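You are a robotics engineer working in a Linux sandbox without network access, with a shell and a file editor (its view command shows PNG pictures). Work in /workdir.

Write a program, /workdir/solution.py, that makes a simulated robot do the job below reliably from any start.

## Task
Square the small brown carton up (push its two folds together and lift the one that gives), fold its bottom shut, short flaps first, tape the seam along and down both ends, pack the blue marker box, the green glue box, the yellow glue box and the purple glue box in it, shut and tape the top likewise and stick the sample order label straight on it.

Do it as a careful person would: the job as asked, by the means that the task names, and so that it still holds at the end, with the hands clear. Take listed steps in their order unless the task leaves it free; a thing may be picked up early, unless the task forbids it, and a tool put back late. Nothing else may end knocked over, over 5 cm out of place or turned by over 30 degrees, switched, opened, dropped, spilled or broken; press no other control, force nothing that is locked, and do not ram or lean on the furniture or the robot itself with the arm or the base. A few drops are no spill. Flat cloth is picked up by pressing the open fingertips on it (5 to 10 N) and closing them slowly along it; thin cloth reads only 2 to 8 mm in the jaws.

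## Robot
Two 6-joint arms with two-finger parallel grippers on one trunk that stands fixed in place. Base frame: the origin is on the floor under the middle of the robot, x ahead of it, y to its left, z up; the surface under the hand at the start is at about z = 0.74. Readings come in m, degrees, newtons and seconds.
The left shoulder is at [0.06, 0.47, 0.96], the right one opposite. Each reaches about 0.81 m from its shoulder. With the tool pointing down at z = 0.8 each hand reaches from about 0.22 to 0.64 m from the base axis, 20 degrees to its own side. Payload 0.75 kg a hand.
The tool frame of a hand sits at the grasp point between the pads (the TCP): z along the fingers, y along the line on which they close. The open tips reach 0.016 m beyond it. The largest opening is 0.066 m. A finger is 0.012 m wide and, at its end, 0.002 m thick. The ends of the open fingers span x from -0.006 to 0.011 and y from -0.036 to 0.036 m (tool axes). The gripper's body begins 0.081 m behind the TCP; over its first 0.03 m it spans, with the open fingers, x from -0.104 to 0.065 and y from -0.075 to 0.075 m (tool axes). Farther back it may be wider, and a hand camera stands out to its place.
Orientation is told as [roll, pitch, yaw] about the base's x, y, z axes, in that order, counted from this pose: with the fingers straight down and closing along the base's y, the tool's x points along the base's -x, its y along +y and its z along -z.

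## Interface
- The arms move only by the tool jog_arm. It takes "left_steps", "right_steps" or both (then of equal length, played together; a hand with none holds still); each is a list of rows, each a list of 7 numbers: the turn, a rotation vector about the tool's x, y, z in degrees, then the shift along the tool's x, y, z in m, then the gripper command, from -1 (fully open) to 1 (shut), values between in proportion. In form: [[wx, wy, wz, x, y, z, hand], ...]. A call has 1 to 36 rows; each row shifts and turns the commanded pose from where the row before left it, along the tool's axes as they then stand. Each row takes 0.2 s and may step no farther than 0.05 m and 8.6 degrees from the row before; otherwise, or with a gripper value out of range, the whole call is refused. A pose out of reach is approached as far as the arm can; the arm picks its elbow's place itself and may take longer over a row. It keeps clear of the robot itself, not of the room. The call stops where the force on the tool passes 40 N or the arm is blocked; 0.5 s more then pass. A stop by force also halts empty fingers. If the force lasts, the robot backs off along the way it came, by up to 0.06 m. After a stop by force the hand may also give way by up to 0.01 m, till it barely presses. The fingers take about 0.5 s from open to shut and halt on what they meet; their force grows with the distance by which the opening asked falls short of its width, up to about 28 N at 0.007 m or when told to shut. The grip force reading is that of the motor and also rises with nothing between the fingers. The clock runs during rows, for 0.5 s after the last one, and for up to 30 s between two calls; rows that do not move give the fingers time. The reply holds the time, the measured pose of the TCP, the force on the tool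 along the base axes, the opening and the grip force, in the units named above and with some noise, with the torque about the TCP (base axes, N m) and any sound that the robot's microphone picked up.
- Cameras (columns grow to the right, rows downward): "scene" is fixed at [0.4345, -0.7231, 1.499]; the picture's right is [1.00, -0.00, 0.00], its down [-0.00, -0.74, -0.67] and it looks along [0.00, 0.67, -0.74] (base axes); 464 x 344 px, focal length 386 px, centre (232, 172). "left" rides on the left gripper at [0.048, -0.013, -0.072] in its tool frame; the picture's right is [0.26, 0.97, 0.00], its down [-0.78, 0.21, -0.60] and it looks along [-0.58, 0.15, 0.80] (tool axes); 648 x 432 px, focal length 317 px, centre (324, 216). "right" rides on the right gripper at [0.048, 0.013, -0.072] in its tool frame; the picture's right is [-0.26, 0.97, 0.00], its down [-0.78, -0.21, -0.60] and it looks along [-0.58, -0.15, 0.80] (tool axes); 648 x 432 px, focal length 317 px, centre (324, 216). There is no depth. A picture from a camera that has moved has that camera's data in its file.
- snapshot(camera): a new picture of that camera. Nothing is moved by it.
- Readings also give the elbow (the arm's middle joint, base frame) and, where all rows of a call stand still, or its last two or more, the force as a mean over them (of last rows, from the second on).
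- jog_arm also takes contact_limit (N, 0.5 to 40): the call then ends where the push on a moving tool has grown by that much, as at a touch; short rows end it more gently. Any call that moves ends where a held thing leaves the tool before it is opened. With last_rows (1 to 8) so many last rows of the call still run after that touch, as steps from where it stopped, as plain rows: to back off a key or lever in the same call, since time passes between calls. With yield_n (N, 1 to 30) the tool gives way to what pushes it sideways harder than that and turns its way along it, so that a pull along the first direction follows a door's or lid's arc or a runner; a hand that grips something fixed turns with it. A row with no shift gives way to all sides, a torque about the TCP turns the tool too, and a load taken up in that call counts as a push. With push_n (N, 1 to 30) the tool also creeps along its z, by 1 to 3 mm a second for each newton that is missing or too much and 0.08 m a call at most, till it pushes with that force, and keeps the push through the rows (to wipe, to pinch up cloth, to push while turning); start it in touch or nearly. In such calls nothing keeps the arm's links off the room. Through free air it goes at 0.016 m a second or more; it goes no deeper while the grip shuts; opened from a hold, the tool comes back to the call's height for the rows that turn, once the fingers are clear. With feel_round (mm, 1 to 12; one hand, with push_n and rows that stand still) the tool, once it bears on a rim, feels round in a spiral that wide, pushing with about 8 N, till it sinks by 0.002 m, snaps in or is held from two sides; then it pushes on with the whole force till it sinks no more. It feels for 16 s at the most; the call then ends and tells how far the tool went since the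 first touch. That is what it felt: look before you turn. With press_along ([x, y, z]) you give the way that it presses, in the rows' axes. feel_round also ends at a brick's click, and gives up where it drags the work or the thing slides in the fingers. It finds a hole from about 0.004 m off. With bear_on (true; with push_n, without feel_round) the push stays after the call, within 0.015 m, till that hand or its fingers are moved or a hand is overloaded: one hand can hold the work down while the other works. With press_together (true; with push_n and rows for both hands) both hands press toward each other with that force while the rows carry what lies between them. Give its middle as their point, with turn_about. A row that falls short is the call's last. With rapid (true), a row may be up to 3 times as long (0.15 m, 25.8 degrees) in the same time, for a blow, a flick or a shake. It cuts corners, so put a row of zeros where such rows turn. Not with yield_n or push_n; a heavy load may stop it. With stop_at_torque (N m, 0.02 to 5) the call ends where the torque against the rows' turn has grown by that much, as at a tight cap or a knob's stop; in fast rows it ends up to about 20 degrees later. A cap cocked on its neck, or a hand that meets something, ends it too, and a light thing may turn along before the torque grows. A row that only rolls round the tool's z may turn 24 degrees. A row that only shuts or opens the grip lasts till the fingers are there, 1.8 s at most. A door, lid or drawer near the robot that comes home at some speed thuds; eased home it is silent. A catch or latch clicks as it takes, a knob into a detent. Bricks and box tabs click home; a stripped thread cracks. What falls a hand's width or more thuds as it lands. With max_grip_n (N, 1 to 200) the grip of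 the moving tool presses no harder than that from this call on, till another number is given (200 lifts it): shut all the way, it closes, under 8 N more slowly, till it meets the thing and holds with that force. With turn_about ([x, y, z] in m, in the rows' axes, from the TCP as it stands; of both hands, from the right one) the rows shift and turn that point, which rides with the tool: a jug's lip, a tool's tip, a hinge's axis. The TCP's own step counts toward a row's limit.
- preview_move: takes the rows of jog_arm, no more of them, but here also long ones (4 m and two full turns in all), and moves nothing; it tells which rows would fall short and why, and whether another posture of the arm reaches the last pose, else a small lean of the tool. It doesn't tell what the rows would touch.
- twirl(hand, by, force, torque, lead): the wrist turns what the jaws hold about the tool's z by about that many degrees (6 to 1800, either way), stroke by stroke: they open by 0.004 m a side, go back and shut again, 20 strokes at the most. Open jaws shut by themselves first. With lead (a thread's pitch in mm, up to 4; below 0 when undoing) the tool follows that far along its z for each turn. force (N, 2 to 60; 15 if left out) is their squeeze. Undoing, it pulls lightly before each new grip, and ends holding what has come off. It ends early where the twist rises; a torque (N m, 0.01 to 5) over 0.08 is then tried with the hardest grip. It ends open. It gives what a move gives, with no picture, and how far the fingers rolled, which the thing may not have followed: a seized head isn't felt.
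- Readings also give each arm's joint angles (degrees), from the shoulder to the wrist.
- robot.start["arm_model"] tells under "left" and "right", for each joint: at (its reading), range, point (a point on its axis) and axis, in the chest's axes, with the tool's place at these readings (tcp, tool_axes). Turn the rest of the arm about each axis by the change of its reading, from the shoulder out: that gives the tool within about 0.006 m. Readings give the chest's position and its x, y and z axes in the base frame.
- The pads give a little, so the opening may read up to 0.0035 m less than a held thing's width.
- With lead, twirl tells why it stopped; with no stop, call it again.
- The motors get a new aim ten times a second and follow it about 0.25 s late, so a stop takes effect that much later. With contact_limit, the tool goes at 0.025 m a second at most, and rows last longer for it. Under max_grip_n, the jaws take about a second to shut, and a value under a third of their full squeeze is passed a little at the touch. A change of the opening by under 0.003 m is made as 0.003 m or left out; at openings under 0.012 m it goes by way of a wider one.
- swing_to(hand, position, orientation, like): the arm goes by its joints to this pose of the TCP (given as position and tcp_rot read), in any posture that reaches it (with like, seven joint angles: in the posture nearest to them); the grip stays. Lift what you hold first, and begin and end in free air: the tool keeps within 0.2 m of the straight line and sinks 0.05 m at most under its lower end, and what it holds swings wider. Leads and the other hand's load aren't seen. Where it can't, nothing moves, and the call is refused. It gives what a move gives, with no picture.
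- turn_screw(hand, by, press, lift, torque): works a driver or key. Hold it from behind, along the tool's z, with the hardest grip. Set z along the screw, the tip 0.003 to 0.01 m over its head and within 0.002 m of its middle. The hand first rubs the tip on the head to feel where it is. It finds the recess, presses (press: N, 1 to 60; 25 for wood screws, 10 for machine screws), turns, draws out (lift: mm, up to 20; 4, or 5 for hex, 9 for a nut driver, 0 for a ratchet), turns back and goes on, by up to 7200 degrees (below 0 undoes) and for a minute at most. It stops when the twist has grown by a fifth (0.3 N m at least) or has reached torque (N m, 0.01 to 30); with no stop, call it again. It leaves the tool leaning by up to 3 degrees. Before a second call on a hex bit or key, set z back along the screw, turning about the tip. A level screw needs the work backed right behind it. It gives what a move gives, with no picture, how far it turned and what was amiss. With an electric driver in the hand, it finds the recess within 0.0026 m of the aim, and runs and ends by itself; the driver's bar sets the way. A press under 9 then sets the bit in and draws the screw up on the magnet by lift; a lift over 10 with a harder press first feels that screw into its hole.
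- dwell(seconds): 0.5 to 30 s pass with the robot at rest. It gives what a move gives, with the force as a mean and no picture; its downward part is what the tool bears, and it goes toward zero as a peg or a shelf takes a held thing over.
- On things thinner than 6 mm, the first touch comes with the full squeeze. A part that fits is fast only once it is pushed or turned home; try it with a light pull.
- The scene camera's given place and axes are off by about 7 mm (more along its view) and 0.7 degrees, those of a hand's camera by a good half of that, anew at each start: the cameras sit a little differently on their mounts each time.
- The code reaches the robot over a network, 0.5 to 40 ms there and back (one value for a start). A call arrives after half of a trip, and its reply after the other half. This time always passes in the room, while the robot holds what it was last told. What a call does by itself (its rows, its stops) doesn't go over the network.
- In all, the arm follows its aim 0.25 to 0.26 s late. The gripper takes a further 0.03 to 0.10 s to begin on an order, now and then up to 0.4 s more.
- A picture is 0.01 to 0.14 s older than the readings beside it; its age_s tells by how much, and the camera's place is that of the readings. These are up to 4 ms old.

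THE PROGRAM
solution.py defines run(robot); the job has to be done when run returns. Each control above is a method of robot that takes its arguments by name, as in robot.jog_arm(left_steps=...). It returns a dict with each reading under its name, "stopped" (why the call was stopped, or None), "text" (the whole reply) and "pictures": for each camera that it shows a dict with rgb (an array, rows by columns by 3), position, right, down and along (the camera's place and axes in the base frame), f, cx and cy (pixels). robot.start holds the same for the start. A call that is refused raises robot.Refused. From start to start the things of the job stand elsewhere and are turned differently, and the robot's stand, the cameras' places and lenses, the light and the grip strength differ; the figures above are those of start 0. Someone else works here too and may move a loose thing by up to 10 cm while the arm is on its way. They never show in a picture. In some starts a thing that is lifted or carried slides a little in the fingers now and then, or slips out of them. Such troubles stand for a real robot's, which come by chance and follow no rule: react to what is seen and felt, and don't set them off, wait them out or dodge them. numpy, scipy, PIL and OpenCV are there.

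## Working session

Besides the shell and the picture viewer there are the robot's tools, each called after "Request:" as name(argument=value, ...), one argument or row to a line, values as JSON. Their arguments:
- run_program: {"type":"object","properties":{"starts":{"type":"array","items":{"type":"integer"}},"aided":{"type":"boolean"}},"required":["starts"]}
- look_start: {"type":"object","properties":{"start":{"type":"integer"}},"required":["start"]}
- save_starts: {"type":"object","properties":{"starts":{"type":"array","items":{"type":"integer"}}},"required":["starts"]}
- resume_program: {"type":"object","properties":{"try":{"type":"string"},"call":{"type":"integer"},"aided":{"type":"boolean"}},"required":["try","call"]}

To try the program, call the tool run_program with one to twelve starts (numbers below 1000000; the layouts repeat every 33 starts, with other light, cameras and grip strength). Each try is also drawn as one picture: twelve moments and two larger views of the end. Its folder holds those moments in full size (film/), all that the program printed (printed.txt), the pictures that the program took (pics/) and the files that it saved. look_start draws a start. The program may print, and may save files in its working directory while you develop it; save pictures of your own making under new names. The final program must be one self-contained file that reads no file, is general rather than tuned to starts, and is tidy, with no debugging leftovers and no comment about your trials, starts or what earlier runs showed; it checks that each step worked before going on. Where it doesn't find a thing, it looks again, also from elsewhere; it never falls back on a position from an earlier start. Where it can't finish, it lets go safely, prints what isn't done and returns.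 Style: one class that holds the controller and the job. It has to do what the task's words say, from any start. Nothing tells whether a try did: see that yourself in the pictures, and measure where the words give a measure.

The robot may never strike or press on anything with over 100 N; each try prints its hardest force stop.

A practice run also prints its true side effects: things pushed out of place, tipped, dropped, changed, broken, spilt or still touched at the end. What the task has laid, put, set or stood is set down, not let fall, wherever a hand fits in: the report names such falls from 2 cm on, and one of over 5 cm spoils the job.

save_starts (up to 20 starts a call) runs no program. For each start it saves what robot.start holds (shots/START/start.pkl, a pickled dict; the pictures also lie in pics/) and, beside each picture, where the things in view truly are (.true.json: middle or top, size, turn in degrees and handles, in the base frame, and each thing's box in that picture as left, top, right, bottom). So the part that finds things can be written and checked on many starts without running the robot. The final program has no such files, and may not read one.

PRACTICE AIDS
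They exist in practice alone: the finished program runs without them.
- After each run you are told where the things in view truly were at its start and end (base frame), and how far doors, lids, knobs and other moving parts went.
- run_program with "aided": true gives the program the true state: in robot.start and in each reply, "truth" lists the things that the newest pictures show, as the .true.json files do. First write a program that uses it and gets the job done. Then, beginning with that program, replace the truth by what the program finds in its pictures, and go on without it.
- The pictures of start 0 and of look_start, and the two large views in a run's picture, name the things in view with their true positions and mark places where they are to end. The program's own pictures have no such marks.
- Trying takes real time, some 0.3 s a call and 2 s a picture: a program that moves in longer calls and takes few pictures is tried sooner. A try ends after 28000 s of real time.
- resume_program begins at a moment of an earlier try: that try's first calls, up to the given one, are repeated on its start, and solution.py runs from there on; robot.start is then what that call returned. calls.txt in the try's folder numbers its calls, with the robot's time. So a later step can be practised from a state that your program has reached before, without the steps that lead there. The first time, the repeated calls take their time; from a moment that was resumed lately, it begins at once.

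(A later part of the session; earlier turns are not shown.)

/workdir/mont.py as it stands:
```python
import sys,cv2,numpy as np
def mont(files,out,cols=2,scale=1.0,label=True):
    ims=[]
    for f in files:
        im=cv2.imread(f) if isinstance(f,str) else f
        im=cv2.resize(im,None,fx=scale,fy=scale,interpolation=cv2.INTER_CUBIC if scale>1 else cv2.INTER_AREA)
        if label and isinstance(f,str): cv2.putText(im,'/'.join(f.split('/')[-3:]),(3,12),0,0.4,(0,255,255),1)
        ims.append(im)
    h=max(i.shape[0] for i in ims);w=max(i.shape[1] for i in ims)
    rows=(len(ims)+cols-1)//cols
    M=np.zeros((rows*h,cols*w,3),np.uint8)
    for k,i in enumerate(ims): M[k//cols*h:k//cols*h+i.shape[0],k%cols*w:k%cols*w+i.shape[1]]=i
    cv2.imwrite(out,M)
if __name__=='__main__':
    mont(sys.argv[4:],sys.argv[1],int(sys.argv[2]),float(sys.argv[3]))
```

View /workdir/v/a.png

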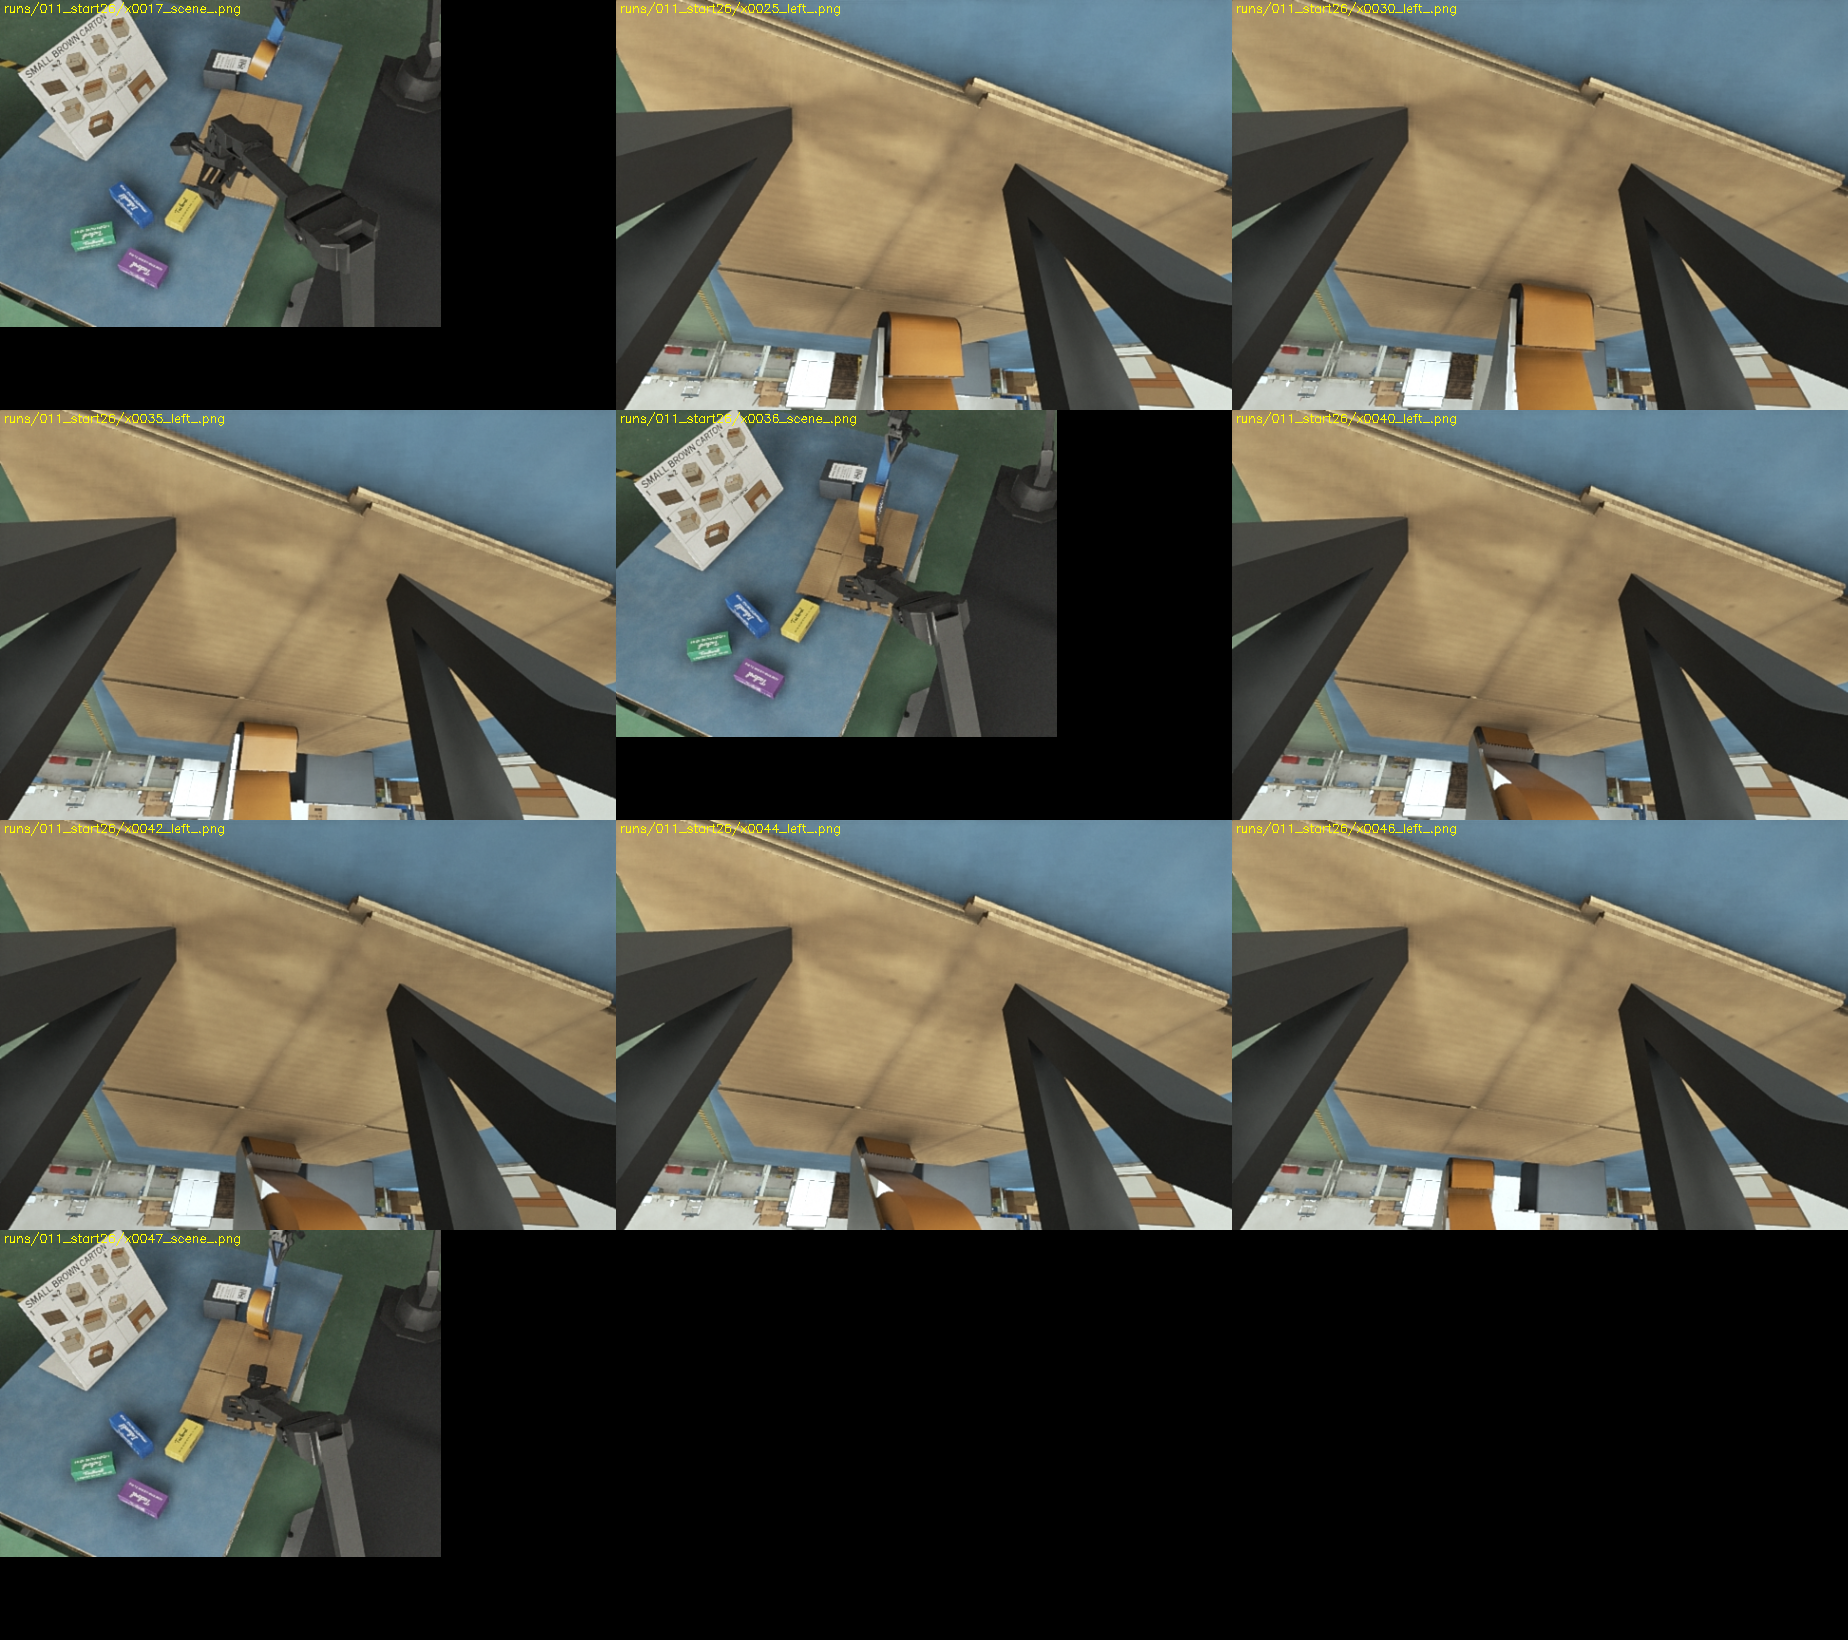

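```bash
cd /workdir; ls; cat ctl0.py; cat kin.py; cat mk.py sh.sh; ls ex runs
```

```text
ctl0.py
ex
kin.py
lst.py
mk.py
mont.py
pics
runs
sh.sh
shots
solution.py
start0
v
vt.py
import pickle, cv2
np.set_printoptions(precision=3,suppress=True,linewidth=200)
HANDS=('left','right')
_out=open('out.txt','w')
def print(*a): _out.write(' '.join(str(x) for x in a)+'\n');_out.flush()
Z=np.array([0,0,1.])
def I(v): return '('+','.join(str(int(round(x))) for x in v)+')'
def unit(v): v=np.asarray(v,float); return v/np.linalg.norm(v)
def frame(z,x):
    z=unit(z);x=unit(np.asarray(x,float)-z*np.dot(x,z)); return np.c_[x,np.cross(z,x),z]
def rv(R): return Rot.from_matrix(R).as_rotvec()
def ex(v): return Rot.from_rotvec(v).as_matrix()
class C:
    def __init__(s,robot,state=None):
        s.r=robot;s.last=robot.start;s.n=0;s.log=[];s.pics=[];s.T={}
        s.cmd={h:s.meas(h) for h in HANDS};s.g={h:-1. for h in HANDS}
        if state: s.__dict__.update(state)
        s.took(robot.start,0)
    def took(s,r,k=1):
        s.n+=k
        if 'left_position' in r: s.last=r
        for t in r.get('truth',[]): s.T[t['name']]=t
        s.vis=[t['name'] for t in r.get('truth',[])]
        return r
    def rec(s,kind):
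        s.log.append(dict(n=s.n,kind=kind,cmd=dict(s.cmd),g=dict(s.g),r={k:v for k,v in s.last.items() if k not in('pictures','text')}))
    def meas(s,h): return np.array(s.last[h+'_position']),rpy(s.last[h+'_tcp_rot'])
    def q(s,h): return six(s.last[h+'_joint angles'])
    def play(s,paths,**o):
        n=max(len(p) for p in paths.values())
        for i in range(0,n,36):
            a={}
            for h,P in paths.items():
                rows=[];p,R=s.cmd[h]
                for k in range(i,min(i+36,n)):
                    p2,R2,g=P[min(k,len(P)-1)]
                    rows.append([float(x) for x in np.r_[np.degrees(rv(R.T@R2)),R.T@(p2-p),g]]);p,R=p2,R2;s.g[h]=g
                s.cmd[h]=(p,R);a[h+'_steps']=rows
            r=s.took(s.r.jog_arm(**a,**o));s.rec('jog')
            if r['stopped']:
                print('STOP',s.n,r['stopped'].replace('(the readings are from after the stop)','').replace('the commanded pose is now the measured one','cmd=meas'))
                for h in paths: s.cmd[h]=s.meas(h)
                return r
            extra=[l for l in r['text'].split('\n') if any(w in l for w in('short','sound','heard','slip','left the'))]
            if extra: print(s.n,extra)
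        return r
    def move(s,left=None,right=None,v=.12,w=35,hold=0,**o):
        W={h:(x if isinstance(x,list) else [x]) for h,x in zip(HANDS,(left,right)) if x is not None}
        cur={h:s.cmd[h]+(s.g[h],) for h in W};P={h:[] for h in W}
        for i in range(max(len(x) for x in W.values())):
            tg={}
            for h in W:
                t=W[h][min(i,len(W[h])-1)]
                tg[h]=(np.asarray(t[0],float) if t[0] is not None else cur[h][0],t[1] if len(t)>1 and t[1] is not None else cur[h][1],t[2] if len(t)>2 else cur[h][2])
            n=max(max(np.linalg.norm(tg[h][0]-cur[h][0])/(v*.2),np.degrees(np.linalg.norm(rv(cur[h][1].T@tg[h][1])))/(w*.2)) for h in W)
            n=max(1,int(np.ceil(n-1e-6)))
            for h in W:
                a,b=cur[h],tg[h];d=rv(a[1].T@b[1])
                P[h]+=[(a[0]+(b[0]-a[0])*k/n,a[1]@ex(d*k/n),b[2]) for k in range(1,n+1)]
            cur=tg
        for h in W: P[h]+=[P[h][-1]]*hold
        return s.play(P,**o)
    def settle(s,left=None,right=None,k=2):
        W={h:x for h,x in zip(HANDS,(left,right)) if x is not None}
        for i in range(k):
            a={}
            for h,t in W.items():
                p,R=s.meas(h);a[h]=(s.cmd[h][0]+.8*(t[0]-p),ex(.8*rv(t[1]@R.T))@s.cmd[h][1])
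            s.move(**a)
    def grip(s,h,g,n=4,**o): return s.move(**{h:(None,None,g)},hold=n,**o)
    def swing(s,h,p,R,like=None):
        a={} if like is None else dict(like=seven(like))
        r=s.took(s.r.swing_to(hand=h,position=[float(x) for x in p],orientation=[float(x) for x in torpy(R)],**a))
        s.cmd[h]=(np.array(p,float),R);s.rec('swing')
        if r['stopped']: print('SWING STOP',r['stopped'])
    def snap(s,c,tag=''):
        r=s.took(s.r.snapshot(camera=c));p=r['pictures'][c]
        cv2.imwrite(f'x{s.n:04d}_{c}_{tag}.png',p['rgb'][:,:,::-1])
        s.pics.append(dict(n=s.n,c=c,tag=tag,cam={k:v for k,v in p.items() if k!='rgb'},r={k:v for k,v in s.last.items() if k not in('pictures','text','truth')},truth=r.get('truth'),cmd=dict(s.cmd)))
        return p
    def carton(s):
        o=''
        for t in sorted(s.last.get('truth',[]),key=lambda t:t['name']):
            n=t['name']
            if n=='small brown carton': o=f"B{np.round(np.array(t['centre'])*1e3).astype(int)} y{t['yaw']:.0f} t{t['tilt']} "+o
            elif 'now' in t and (abs(t['now'])>.6) and 'back wall' not in n: o+=''.join(w[0] for w in n.split()[3:] if w!='flap').upper()+f"{t['now']:.0f} "
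        return o
    def tell(s,tag='',hands=HANDS):
        o=f'[{s.n}] {tag} '
        for h in hands: o+=f"{h[0].upper()} {I(s.meas(h)[0]*1e3)} e{I((s.meas(h)[0]-s.cmd[h][0])*1e3)} F{I(s.last[h+'_ft_force'])} g{s.last[h+'_finger_gap']*1e3:.0f}| "
        print(o+s.carton())
    def mark(s,name):
        st={k:v for k,v in s.__dict__.items() if k not in('r','last','log','pics')}
        pickle.dump(st,open(f'state_{name}.pkl','wb'));print('MARK',name,s.n)
    def dump(s): pickle.dump((s.log,s.pics),open('log.pkl','wb'))
def run(robot):
    c=C(robot,STATE)
    try: job(c)
    except Exception:
        import traceback;print(traceback.format_exc())
    finally: c.dump()
import numpy as np
from scipy.spatial.transform import Rotation as Rot
R0=np.diag([-1.,1,-1])
def rpy(r): return Rot.from_euler('xyz',r,degrees=True).as_matrix()@R0
def torpy(R): return Rot.from_matrix(R@R0).as_euler('xyz',degrees=True)
def rx(a): c,s=np.cos(np.radians(a)),np.sin(np.radians(a)); return np.array([[1,0,0],[0,c,-s],[0,s,c]])
def ry(a): c,s=np.cos(np.radians(a)),np.sin(np.radians(a)); return np.array([[c,0,s],[0,1,0],[-s,0,c]])
def rz(a): c,s=np.cos(np.radians(a)),np.sin(np.radians(a)); return np.array([[c,-s,0],[s,c,0],[0,0,1]])
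SH={'left':np.array([.06,.47,.96]),'right':np.array([.06,-.47,.96])}
SG={'left':np.array([-1,1,1,-1,1,-1.]),'right':np.ones(6)}
LO=np.array([-175,-104,2,-175,-105,-175.]);HI=np.array([175,70,178,175,126,175.])
def six(q7): return np.array(q7)[[0,1,3,4,5,6]]
def seven(q): return [float(x) for x in np.insert(q,2,0.)]
def fk(h,q,full=False):
    q=q*SG[h]
    R1=rz(q[0])@ry(q[1]); e=SH[h]+R1@[.0595,0,.3]
    R2=R1@ry(q[2]); w=e+R2@[0,0,.3]
    R=R2@rz(q[3])@ry(q[4])@rz(q[5]); p=w+R@[0,0,.2]
    return (p,R,e,w) if full else (p,R)
def ik(h,p,R):
    w=np.asarray(p)-R[:,2]*.2-SH[h]
    L1=np.hypot(.0595,.3);a0=np.degrees(np.arctan2(.0595,.3))
    q1=np.degrees(np.arctan2(w[1],w[0]));r=np.hypot(w[0],w[1]);d=np.hypot(r,w[2])
    c=(d*d-L1*L1-.09)/(2*L1*.3)
    if abs(c)>1: return []
    b=np.degrees(np.arccos(c))
    q2=np.degrees(np.arctan2(r,w[2])-np.arctan2(.3*np.sin(np.radians(b)),L1+.3*c))-a0
    q3=b+a0
    M=(rz(q1)@ry(q2+q3)).T@R
    out=[]
    for s in (1,-1):
        q5=s*np.degrees(np.arccos(np.clip(M[2,2],-1,1)))
        q4=np.degrees(np.arctan2(s*M[1,2],s*M[0,2]));q6=np.degrees(np.arctan2(s*M[2,1],-s*M[2,0]))
        q=np.array([q1,q2,q3,q4,q5,q6])*SG[h]
        if np.all(q>=LO) and np.all(q<=HI): out.append(q)
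    return out
import sys,pickle,base64
src=open('kin.py').read()+open('ctl0.py').read()
st='STATE=None\n'
if len(sys.argv)>2: 
    st='import base64\nSTATE=pickle.loads(base64.b64decode(%r))\n'%base64.b64encode(open(sys.argv[2],'rb').read())
    print('resume at call',pickle.load(open(sys.argv[2],'rb'))['n'])
open('solution.py','w').write(src+st+open(sys.argv[1]).read())
#!/bin/bash
# sh.sh [cols scale pattern] : print + montage of latest run
D=$(ls -d /workdir/runs/* | sort -V | tail -1); echo $D; cat $D/out.txt
cd /workdir; python3 mont.py v/a.png ${1:-4} ${2:-0.75} $(find $D -name "x*${3}*.png" | sort)
ex:
_.py
a1.py
g1.py
g2.py
g3.py
gc.py

runs:
002_start1
004_start0
005_start0
006_start9
007_start15
008_start26
009_start26
010_start26
011_start26
```

```bash
cd /workdir; cat ex/gc.py ex/g2.py ex/g3.py ex/a1.py; cat vt.py mont.py; cat runs/011_start26/out.txt | tail -40; ls runs/011_start26 runs/011_start26/pics
```

```text
def gun(c):
    t=c.T['blue tape gun'];p,R=c.meas('right');y=R[:,1]
    d=np.array(t['centre'])-t['handles'][0];x=unit(d-y*(d@y));G=np.c_[x,y,np.cross(x,y)]
    ro=np.array(t['centre'])+G@[.1415,-.0505,0]
    xl=R.T@unit(d-y*.017)
    return f"phi {np.degrees(np.arctan2(xl[2],-xl[0])):.0f} dy {d@y*1e3:.0f} handle in tool {I(R.T@(t['handles'][0]-p)*1e3)} roller {I(ro*1e3)} tq {c.last['right_wrist_torque']}",R.T@(ro-p)
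def job(c):
    c.move(right=([.45,-.55,1.0],rpy([0,20,0])),left=([.42,.2,.95],),v=.2);c.snap('right')
    t=c.T['blue tape gun']
    G=rz(t['yaw']);hd=np.array(t['handles'][0])
    R=frame(-Z,-G[:,0]);p=hd.copy();p[2]=.764
    c.move(right=(p+.08*Z,R));c.settle(right=(p+.08*Z,R))
    c.move(right=(c.cmd['right'][0]-.075*Z,),v=.06);c.settle(right=(p,R),k=1)
    c.grip('right',1);c.tell('grip',['right']);print(c.last['right_grasp_force'],gun(c)[0])
    p0=c.cmd['right'][0].copy()
    for a in (10,30,50,70,85):
        c.move(right=(p0+.24*(1-np.cos(np.radians(a)))*G[:,0]*.5+.25*np.sin(np.radians(a))*Z,),v=.1);c.tell('arc',['right']);print(gun(c)[0])
    c.move(right=(c.cmd['right'][0]+.1*Z,),v=.1,hold=4);c.tell('lift',['right']);print(gun(c)[0])
    c.move(right=([.45,-.3,1.1],),v=.1,hold=4);c.tell('lift',['right']);print(gun(c)[0])
    c.snap('scene');c.mark('hang')
    for pitch in (-20,-40,-60,-80,-60,-30,0):
        c.move(right=(None,rpy([0,pitch,0])),hold=2);c.tell(f'pitch {pitch}',['right']);print(gun(c)[0])
        if pitch==-80: c.snap('scene')
def job(c):
    c.snap('scene')
    c.move(right=(None,rpy([0,-18,0])));c.move(right=(None,rpy([0,-3,0])),hold=2);print(gun(c)[0])
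    def tool(d,a): 
        a=np.radians(a);return frame(d*np.sin(a)-Z*np.cos(a),-d*np.cos(a)-Z*np.sin(a))
    RL=tool(unit([.3,-1,0]),25)
    c.move(left=([.41,.04,.80],RL));c.move(left=([.41,.04,.74],),v=.02,contact_limit=6);c.move(left=(c.cmd['left'][0]-.008*Z,));c.tell('hold')
    def pose(ro,e):
        R=rx(90-e)@rpy([0,-3,0]);return (np.array(ro)-R@off,R)
    def tell(tag): c.tell(tag,['right']);print('    ',gun(c)[0])
    off=gun(c)[1]
    c.move(right=pose([.48,-.1,.83],50));off=gun(c)[1];tell('above')
    c.move(right=pose([.48,-.08,.785],50));tell('near');c.snap('left')
    z=.785
    for i in range(4):
        z-=.008;c.move(right=pose([.48,-.08,z],50),v=.03);tell('down')
    c.snap('left');c.mark('pressed')
    for y in (-.1,-.13,-.16,-.2):
        c.move(right=pose([.48,y,z],50),v=.05);tell('pull')
    c.snap('left');c.snap('scene');c.mark('laid')
    for e in (70,90,105,120,135):
        c.move(right=pose([.48,-.2,z],e),v=.08);tell(f'tilt {e}');print([l for l in c.last['text'].split('\n') if ':' not in l or 'heard' in l or 'sound' in l])
        if e>=105: c.snap('left')
    c.move(right=pose([.48,-.22,z+.07],100),v=.08);tell('off');c.snap('left');c.snap('scene')
    print([t for t in c.T.values() if 'tape' in t['name']])
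def job(c):
    t=c.T['small brown carton'];o=np.array(t['centre']);u=rz(t['yaw'])[:,0];o[2]=.74
    def tool(d,a): 
        a=np.radians(a);return frame(d*np.sin(a)-Z*np.cos(a),-d*np.cos(a)-Z*np.sin(a))
    RL=tool(u,42);RR=tool(-u,35);o=o-.01*np.cross(Z,u)
    def at(p,R): return (p-R[:,2]*.016,R)
    c.move(left=at(o-.15*u+.12*Z,RL),right=at(o+.31*u+.14*Z,RR))
    l=at(o-.14*u+.025*Z,RL);r=at(o+.31*u+.025*Z,RR)
    c.move(left=l,right=r);c.settle(l,r);c.tell('settled')
    for h in HANDS:
        c.move(**{h:(c.cmd[h][0]-.04*Z,)},v=.02,contact_limit=6);c.tell('touch')
        c.move(**{h:(c.cmd[h][0]+.004*Z,)},v=.02);c.tell('up')
    c.mark('down')
    c.move(left=(c.cmd['left'][0]+.02*u,),right=(c.cmd['right'][0]-.02*u,),v=.04);c.tell('touch')
    for i in range(3):
        c.move(right=(c.cmd['right'][0]-.006*u,),v=.04);c.tell('push')
    c.snap('scene');c.snap('left');c.snap('right')
    p0=c.cmd['right'][0].copy()
    for a in range(10,101,10):
        a_=np.radians(a)
        c.move(right=(p0+.17*(np.cos(a_)-1)*u+.17*np.sin(a_)*Z,),v=.06);c.tell(f'arc {a}')
        if a%30==0: c.snap('scene')
    c.snap('left');c.snap('right')
    c.move(right=(c.cmd['right'][0]+.1*u+.03*Z,),v=.06);c.tell('off')
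    c.took(c.r.dwell(seconds=5));c.tell('later')
    c.snap('scene')
import pickle,glob,cv2,numpy as np
from kin import *
from mont import mont
np.set_printoptions(precision=4,suppress=True,linewidth=200)
def load(run):
    D=glob.glob(f'/workdir/runs/{run:03d}_*')[0]
    log,pics=pickle.load(open(D+'/log.pkl','rb'))
    for p in pics: p['im']=cv2.imread(glob.glob(f"{D}/x{p['n']:04d}_*")[0])
    return log,{p['n']:p for p in pics}
def proj(p,X):
    d=np.atleast_2d(X)-p['position'];z=d@p['along']
    return np.c_[p['cx']+p['f']*(d@p['right'])/z,p['cy']+p['f']*(d@p['down'])/z]
def rect(p,o,a,b,ra,rb,res,grid=.01):
    A,B=np.meshgrid(np.arange(ra[0],ra[1],res),np.arange(rb[1],rb[0],-res))
    X=np.array(o)+A[...,None]*a+B[...,None]*b
    uv=proj(p['cam'],X.reshape(-1,3)).reshape(A.shape+(2,)).astype(np.float32)-.5
    im=cv2.remap(p['im'],uv[...,0],uv[...,1],cv2.INTER_CUBIC)
    for x in np.arange(np.ceil(ra[0]/grid)*grid,ra[1],grid):
        for y in np.arange(np.ceil(rb[0]/grid)*grid,rb[1],grid):
            cv2.circle(im,(int((x-ra[0])/res),int((rb[1]-y)/res)),1,(0,255,255) if round(x/grid)%5 or round(y/grid)%5 else (0,0,255),-1 if round(x/grid)%5 or round(y/grid)%5 else 3)
    return im
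import sys,cv2,numpy as np
def mont(files,out,cols=2,scale=1.0,label=True):
    ims=[]
    for f in files:
        im=cv2.imread(f) if isinstance(f,str) else f
        im=cv2.resize(im,None,fx=scale,fy=scale,interpolation=cv2.INTER_CUBIC if scale>1 else cv2.INTER_AREA)
        if label and isinstance(f,str): cv2.putText(im,'/'.join(f.split('/')[-3:]),(3,12),0,0.4,(0,255,255),1)
        ims.append(im)
    h=max(i.shape[0] for i in ims);w=max(i.shape[1] for i in ims)
    rows=(len(ims)+cols-1)//cols
    M=np.zeros((rows*h,cols*w,3),np.uint8)
    for k,i in enumerate(ims): M[k//cols*h:k//cols*h+i.shape[0],k%cols*w:k%cols*w+i.shape[1]]=i
    cv2.imwrite(out,M)
if __name__=='__main__':
    mont(sys.argv[4:],sys.argv[1],int(sys.argv[2]),float(sys.argv[3]))
     phi 96 dy 13 handle in tool (-7,-2,20) roller (477,-83,781) tq [-0.49, 0.09, 0.1]
[26] down R (481,-215,994) e(-2,-2,-3) F(1,0,-2) g22| B[478 -51 742] y-84 t0 LW2 
     phi 96 dy 14 handle in tool (-7,-3,20) roller (477,-82,773) tq [-0.48, 0.13, 0.13]
[27] down R (481,-215,988) e(-2,-1,-1) F(1,0,0) g22| B[478 -51 742] y-84 t0 LW2 
     phi 96 dy 14 handle in tool (-7,-3,20) roller (477,-81,767) tq [-0.25, 0.09, 0.13]
[28] down R (482,-213,986) e(-1,1,5) F(1,-1,3) g22| B[478 -51 742] y-84 t0 LW2 
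     phi 96 dy 13 handle in tool (-6,-2,19) roller (479,-76,767) tq [0.14, 0.11, 0.17]
[29] down R (482,-212,982) e(-1,2,9) F(1,0,5) g22| B[478 -51 742] y-84 t0 LW2 
     phi 96 dy 15 handle in tool (-6,-2,19) roller (480,-72,765) tq [0.39, 0.04, 0.12]
MARK pressed 30
[31] pull R (482,-228,974) e(-1,6,0) F(3,3,3) g22| B[478 -51 742] y-84 t0 LW2 
     phi 96 dy 21 handle in tool (-7,-2,19) roller (480,-85,763) tq [0.73, -0.22, -0.14]
[32] pull R (483,-256,967) e(0,7,-6) F(5,2,4) g23| B[478 -51 742] y-84 t0 LW2 
     phi 95 dy 26 handle in tool (-6,-2,18) roller (479,-110,761) tq [0.91, -0.27, -0.12]
[33] pull R (482,-287,966) e(-1,6,-7) F(6,2,3) g23| B[478 -51 742] y-84 t0 LW2 
     phi 95 dy 25 handle in tool (-6,-2,18) roller (481,-141,761) tq [0.86, -0.21, -0.11]
[34] pull R (483,-328,966) e(0,6,-7) F(5,1,1) g23| B[478 -51 742] y-84 t0 LW2 
     phi 95 dy 25 handle in tool (-6,-2,19) roller (479,-182,761) tq [0.8, -0.2, -0.11]
MARK laid 36
[37] tilt 70 R (480,-250,1006) e(-4,0,0) F(-5,-1,-2) g23| B[479 -51 742] y-84 t0 LW2 
     phi 94 dy 25 handle in tool (-9,0,16) roller (486,-183,765) tq [0.29, -0.06, -0.01]
[]
[38] tilt 90 R (480,-162,1012) e(-4,-1,4) F(-6,-4,1) g22| B[479 -51 742] y-84 t0 LW2 
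     phi 94 dy 14 handle in tool (-11,1,13) roller (491,-193,764) tq [-0.11, 0.01, 0.03]
[]
39 ['right hand out of reach, approached as far as the arm can: row 4 (row 4: the arm is stretched; short by 0.012 m and 3.0 degrees)']
[39] tilt 105 R (481,-120,1001) e(-2,-24,12) F(-4,-3,5) g22| B[479 -51 742] y-84 t0 LW2 
     phi 93 dy 12 handle in tool (-9,2,12) roller (494,-193,762) tq [-0.43, -0.06, 0.04]
[]
41 ['right hand out of reach, approached as far as the arm can: row 1 (row 1: the arm is stretched; short by 0.012 m and 3.0 degrees)']
[41] tilt 120 R (481,-120,1000) e(-3,-81,46) F(1,1,6) g22| B[479 -51 742] y-84 t0 LW2 
     phi 93 dy 13 handle in tool (-10,1,12) roller (494,-193,762) tq [-0.48, -0.03, 0.04]
[]
43 ['right hand out of reach, approached as far as the arm can: row 1 (row 1: the arm is stretched; short by 0.013 m and 3.0 degrees)']
[43] tilt 135 R (480,-120,1000) e(-3,-127,94) F(-2,-2,5) g22| B[479 -51 742] y-84 t0 LW2 
     phi 93 dy 12 handle in tool (-9,1,12) roller (492,-195,761) tq [-0.44, -0.11, 0.11]
[]
[45] off R (481,-331,1021) e(-2,-194,-46) F(8,2,-3) g22| B[479 -51 742] y-84 t0 LW2 
     phi 92 dy 8 handle in tool (-9,-2,14) roller (487,-266,776) tq [-0.27, -0.05, -0.02]
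[{'name': 'blue tape gun', 'centre': [0.489, -0.28, 0.926], 'size': [0.307, 0.125, 0.058], 'yaw': 93.0, 'tilt': 92, 'foot_top_z': [0.76, 1.093], 'handles': [[0.49, -0.327, 1.009]]}]
runs/011_start26:
calls.txt
film
film.png
log.pkl
out.txt
pics
printed.txt
solution.py
state_laid.pkl
state_pressed.pkl
x0017_scene_.png
x0025_left_.png
x0030_left_.png
x0035_left_.png
x0036_scene_.png
x0040_left_.png
x0042_left_.png
x0044_left_.png
x0046_left_.png
x0047_scene_.png

runs/011_start26/pics:
021_scene.json
021_scene.png
022_scene.json
022_scene.png
032_left.json
032_left.png
037_left.json
037_left.png
043_left.json
043_left.png
044_scene.json
044_scene.png
048_left.json
048_left.png
051_left.json
051_left.png
053_left.json
053_left.png
055_left.json
055_left.png
056_scene.json
056_scene.png
```

```bash
cd /workdir; ls v pics start0 start0/pics; python3 mont.py v/a.png 2 1.2 runs/011_start26/x0025_left_.png runs/011_start26/x0030_left_.png runs/011_start26/x0035_left_.png runs/011_start26/x0046_left_.png; cat shots/26/pics/*scene.true.json | head -150
```

```text
pics:

start0:
pics

start0/pics:
000_left.json
000_left.png
000_right.json
000_right.png
000_scene.json
000_scene.png

v:
a.png
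b.png
{"time_s": 0.0, "things": [{"name": "small brown carton", "centre": [0.478, -0.049, 0.742], "size": [0.24, 0.101, 0.004], "yaw": -84.0, "tilt": 0, "foot_top_z": [0.74, 0.743], "box": [219, 200, 257, 211]}, {"name": "blue marker box", "centre": [0.68, 0.209, 0.76], "size": [0.14, 0.04, 0.04], "yaw": -24.0, "tilt": 0, "foot_top_z": [0.74, 0.78], "box": [115, 190, 162, 241]}, {"name": "small brown carton inside", "top": [0.433, -0.054, 0.828], "size": [0.228, 0.158], "yaw": -84.0}, {"name": "green glue box", "centre": [0.718, 0.331, 0.761], "size": [0.102, 0.042, 0.042], "yaw": 36.0, "tilt": 0, "foot_top_z": [0.74, 0.782], "box": [75, 233, 122, 265]}, {"name": "yellow glue box", "centre": [0.544, 0.165, 0.754], "size": [0.11, 0.053, 0.028], "yaw": -94.0, "tilt": 0, "foot_top_z": [0.74, 0.768], "box": [174, 199, 214, 245]}, {"name": "purple glue box", "centre": [0.562, 0.355, 0.754], "size": [0.11, 0.053, 0.028], "yaw": -4.0, "tilt": 0, "foot_top_z": [0.74, 0.768], "box": [124, 261, 178, 304]}, {"name": "sample order label", "centre": [0.636, -0.388, 0.815], "size": [0.076, 0.114, 0.0], "yaw": -79.0, "tilt": 0, "foot_top_z": [0.814, 0.816], "box": [224, 56, 264, 76]}, {"name": "small brown carton left bottom flap", "centre": [0.385, -0.024, 0.749], "handles": [[0.353, -0.055, 0.75]], "moves": "turns", "axis": [0.1, -0.99, 0.03], "pivot": [0.428, -0.019, 0.749], "now": 0.0, "shut_open": [90.0, 0.0], "box": [255, 161, 301, 217]}, {"name": "small brown carton front bottom flap", "centre": [0.385, -0.059, 0.742], "handles": [[0.346, -0.024, 0.742]], "moves": "turns", "axis": [-0.1, 0.99, 0.0], "pivot": [0.427, -0.055, 0.742], "now": 0.0, "shut_open": [90.0, 0.0], "box": [257, 154, 307, 218]}, {"name": "small brown carton back bottom flap", "centre": [0.402, -0.228, 0.752],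 "handles": [[0.372, -0.271, 0.752]], "moves": "turns", "axis": [0.1, -0.99, 0.0], "pivot": [0.445, -0.224, 0.752], "now": 0.0, "shut_open": [90.0, 0.0], "box": [273, 105, 318, 167]}, {"name": "small brown carton left wall", "centre": [0.474, -0.015, 0.749], "moves": "turns", "axis": [-0.99, -0.1, 0.0], "pivot": [0.483, -0.099, 0.75], "now": 2.0, "shut_open": [90.0, 0.0], "box": [220, 153, 271, 210]}, {"name": "small brown carton back wall", "centre": [0.496, -0.218, 0.752], "moves": "turns", "axis": [-0.99, -0.1, 0.0], "pivot": [0.508, -0.338, 0.75], "now": 178.0, "shut_open": [90.0, 0.0], "box": [237, 98, 292, 161]}, {"name": "small brown carton left top flap", "centre": [0.564, -0.005, 0.749], "handles": [[0.598, -0.002, 0.749]], "moves": "turns", "axis": [-0.1, 0.99, -0.03], "pivot": [0.521, -0.01, 0.749], "now": 0.0, "shut_open": [90.0, 0.0], "box": [190, 147, 239, 200]}, {"name": "small brown carton front top flap", "centre": [0.571, -0.04, 0.742], "handles": [[0.606, -0.036, 0.742]], "moves": "turns", "axis": [0.1, -0.99, 0.0], "pivot": [0.528, -0.044, 0.742], "now": 0.0, "shut_open": [90.0, 0.0], "box": [189, 146, 237, 200]}, {"name": "small brown carton back top flap", "centre": [0.589, -0.209, 0.752], "handles": [[0.623, -0.205, 0.752]], "moves": "turns", "axis": [-0.1, 0.99, 0.0], "pivot": [0.546, -0.213, 0.752], "now": 0.0, "shut_open": [90.0, 0.0], "box": [210, 93, 259, 152]}]}
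```

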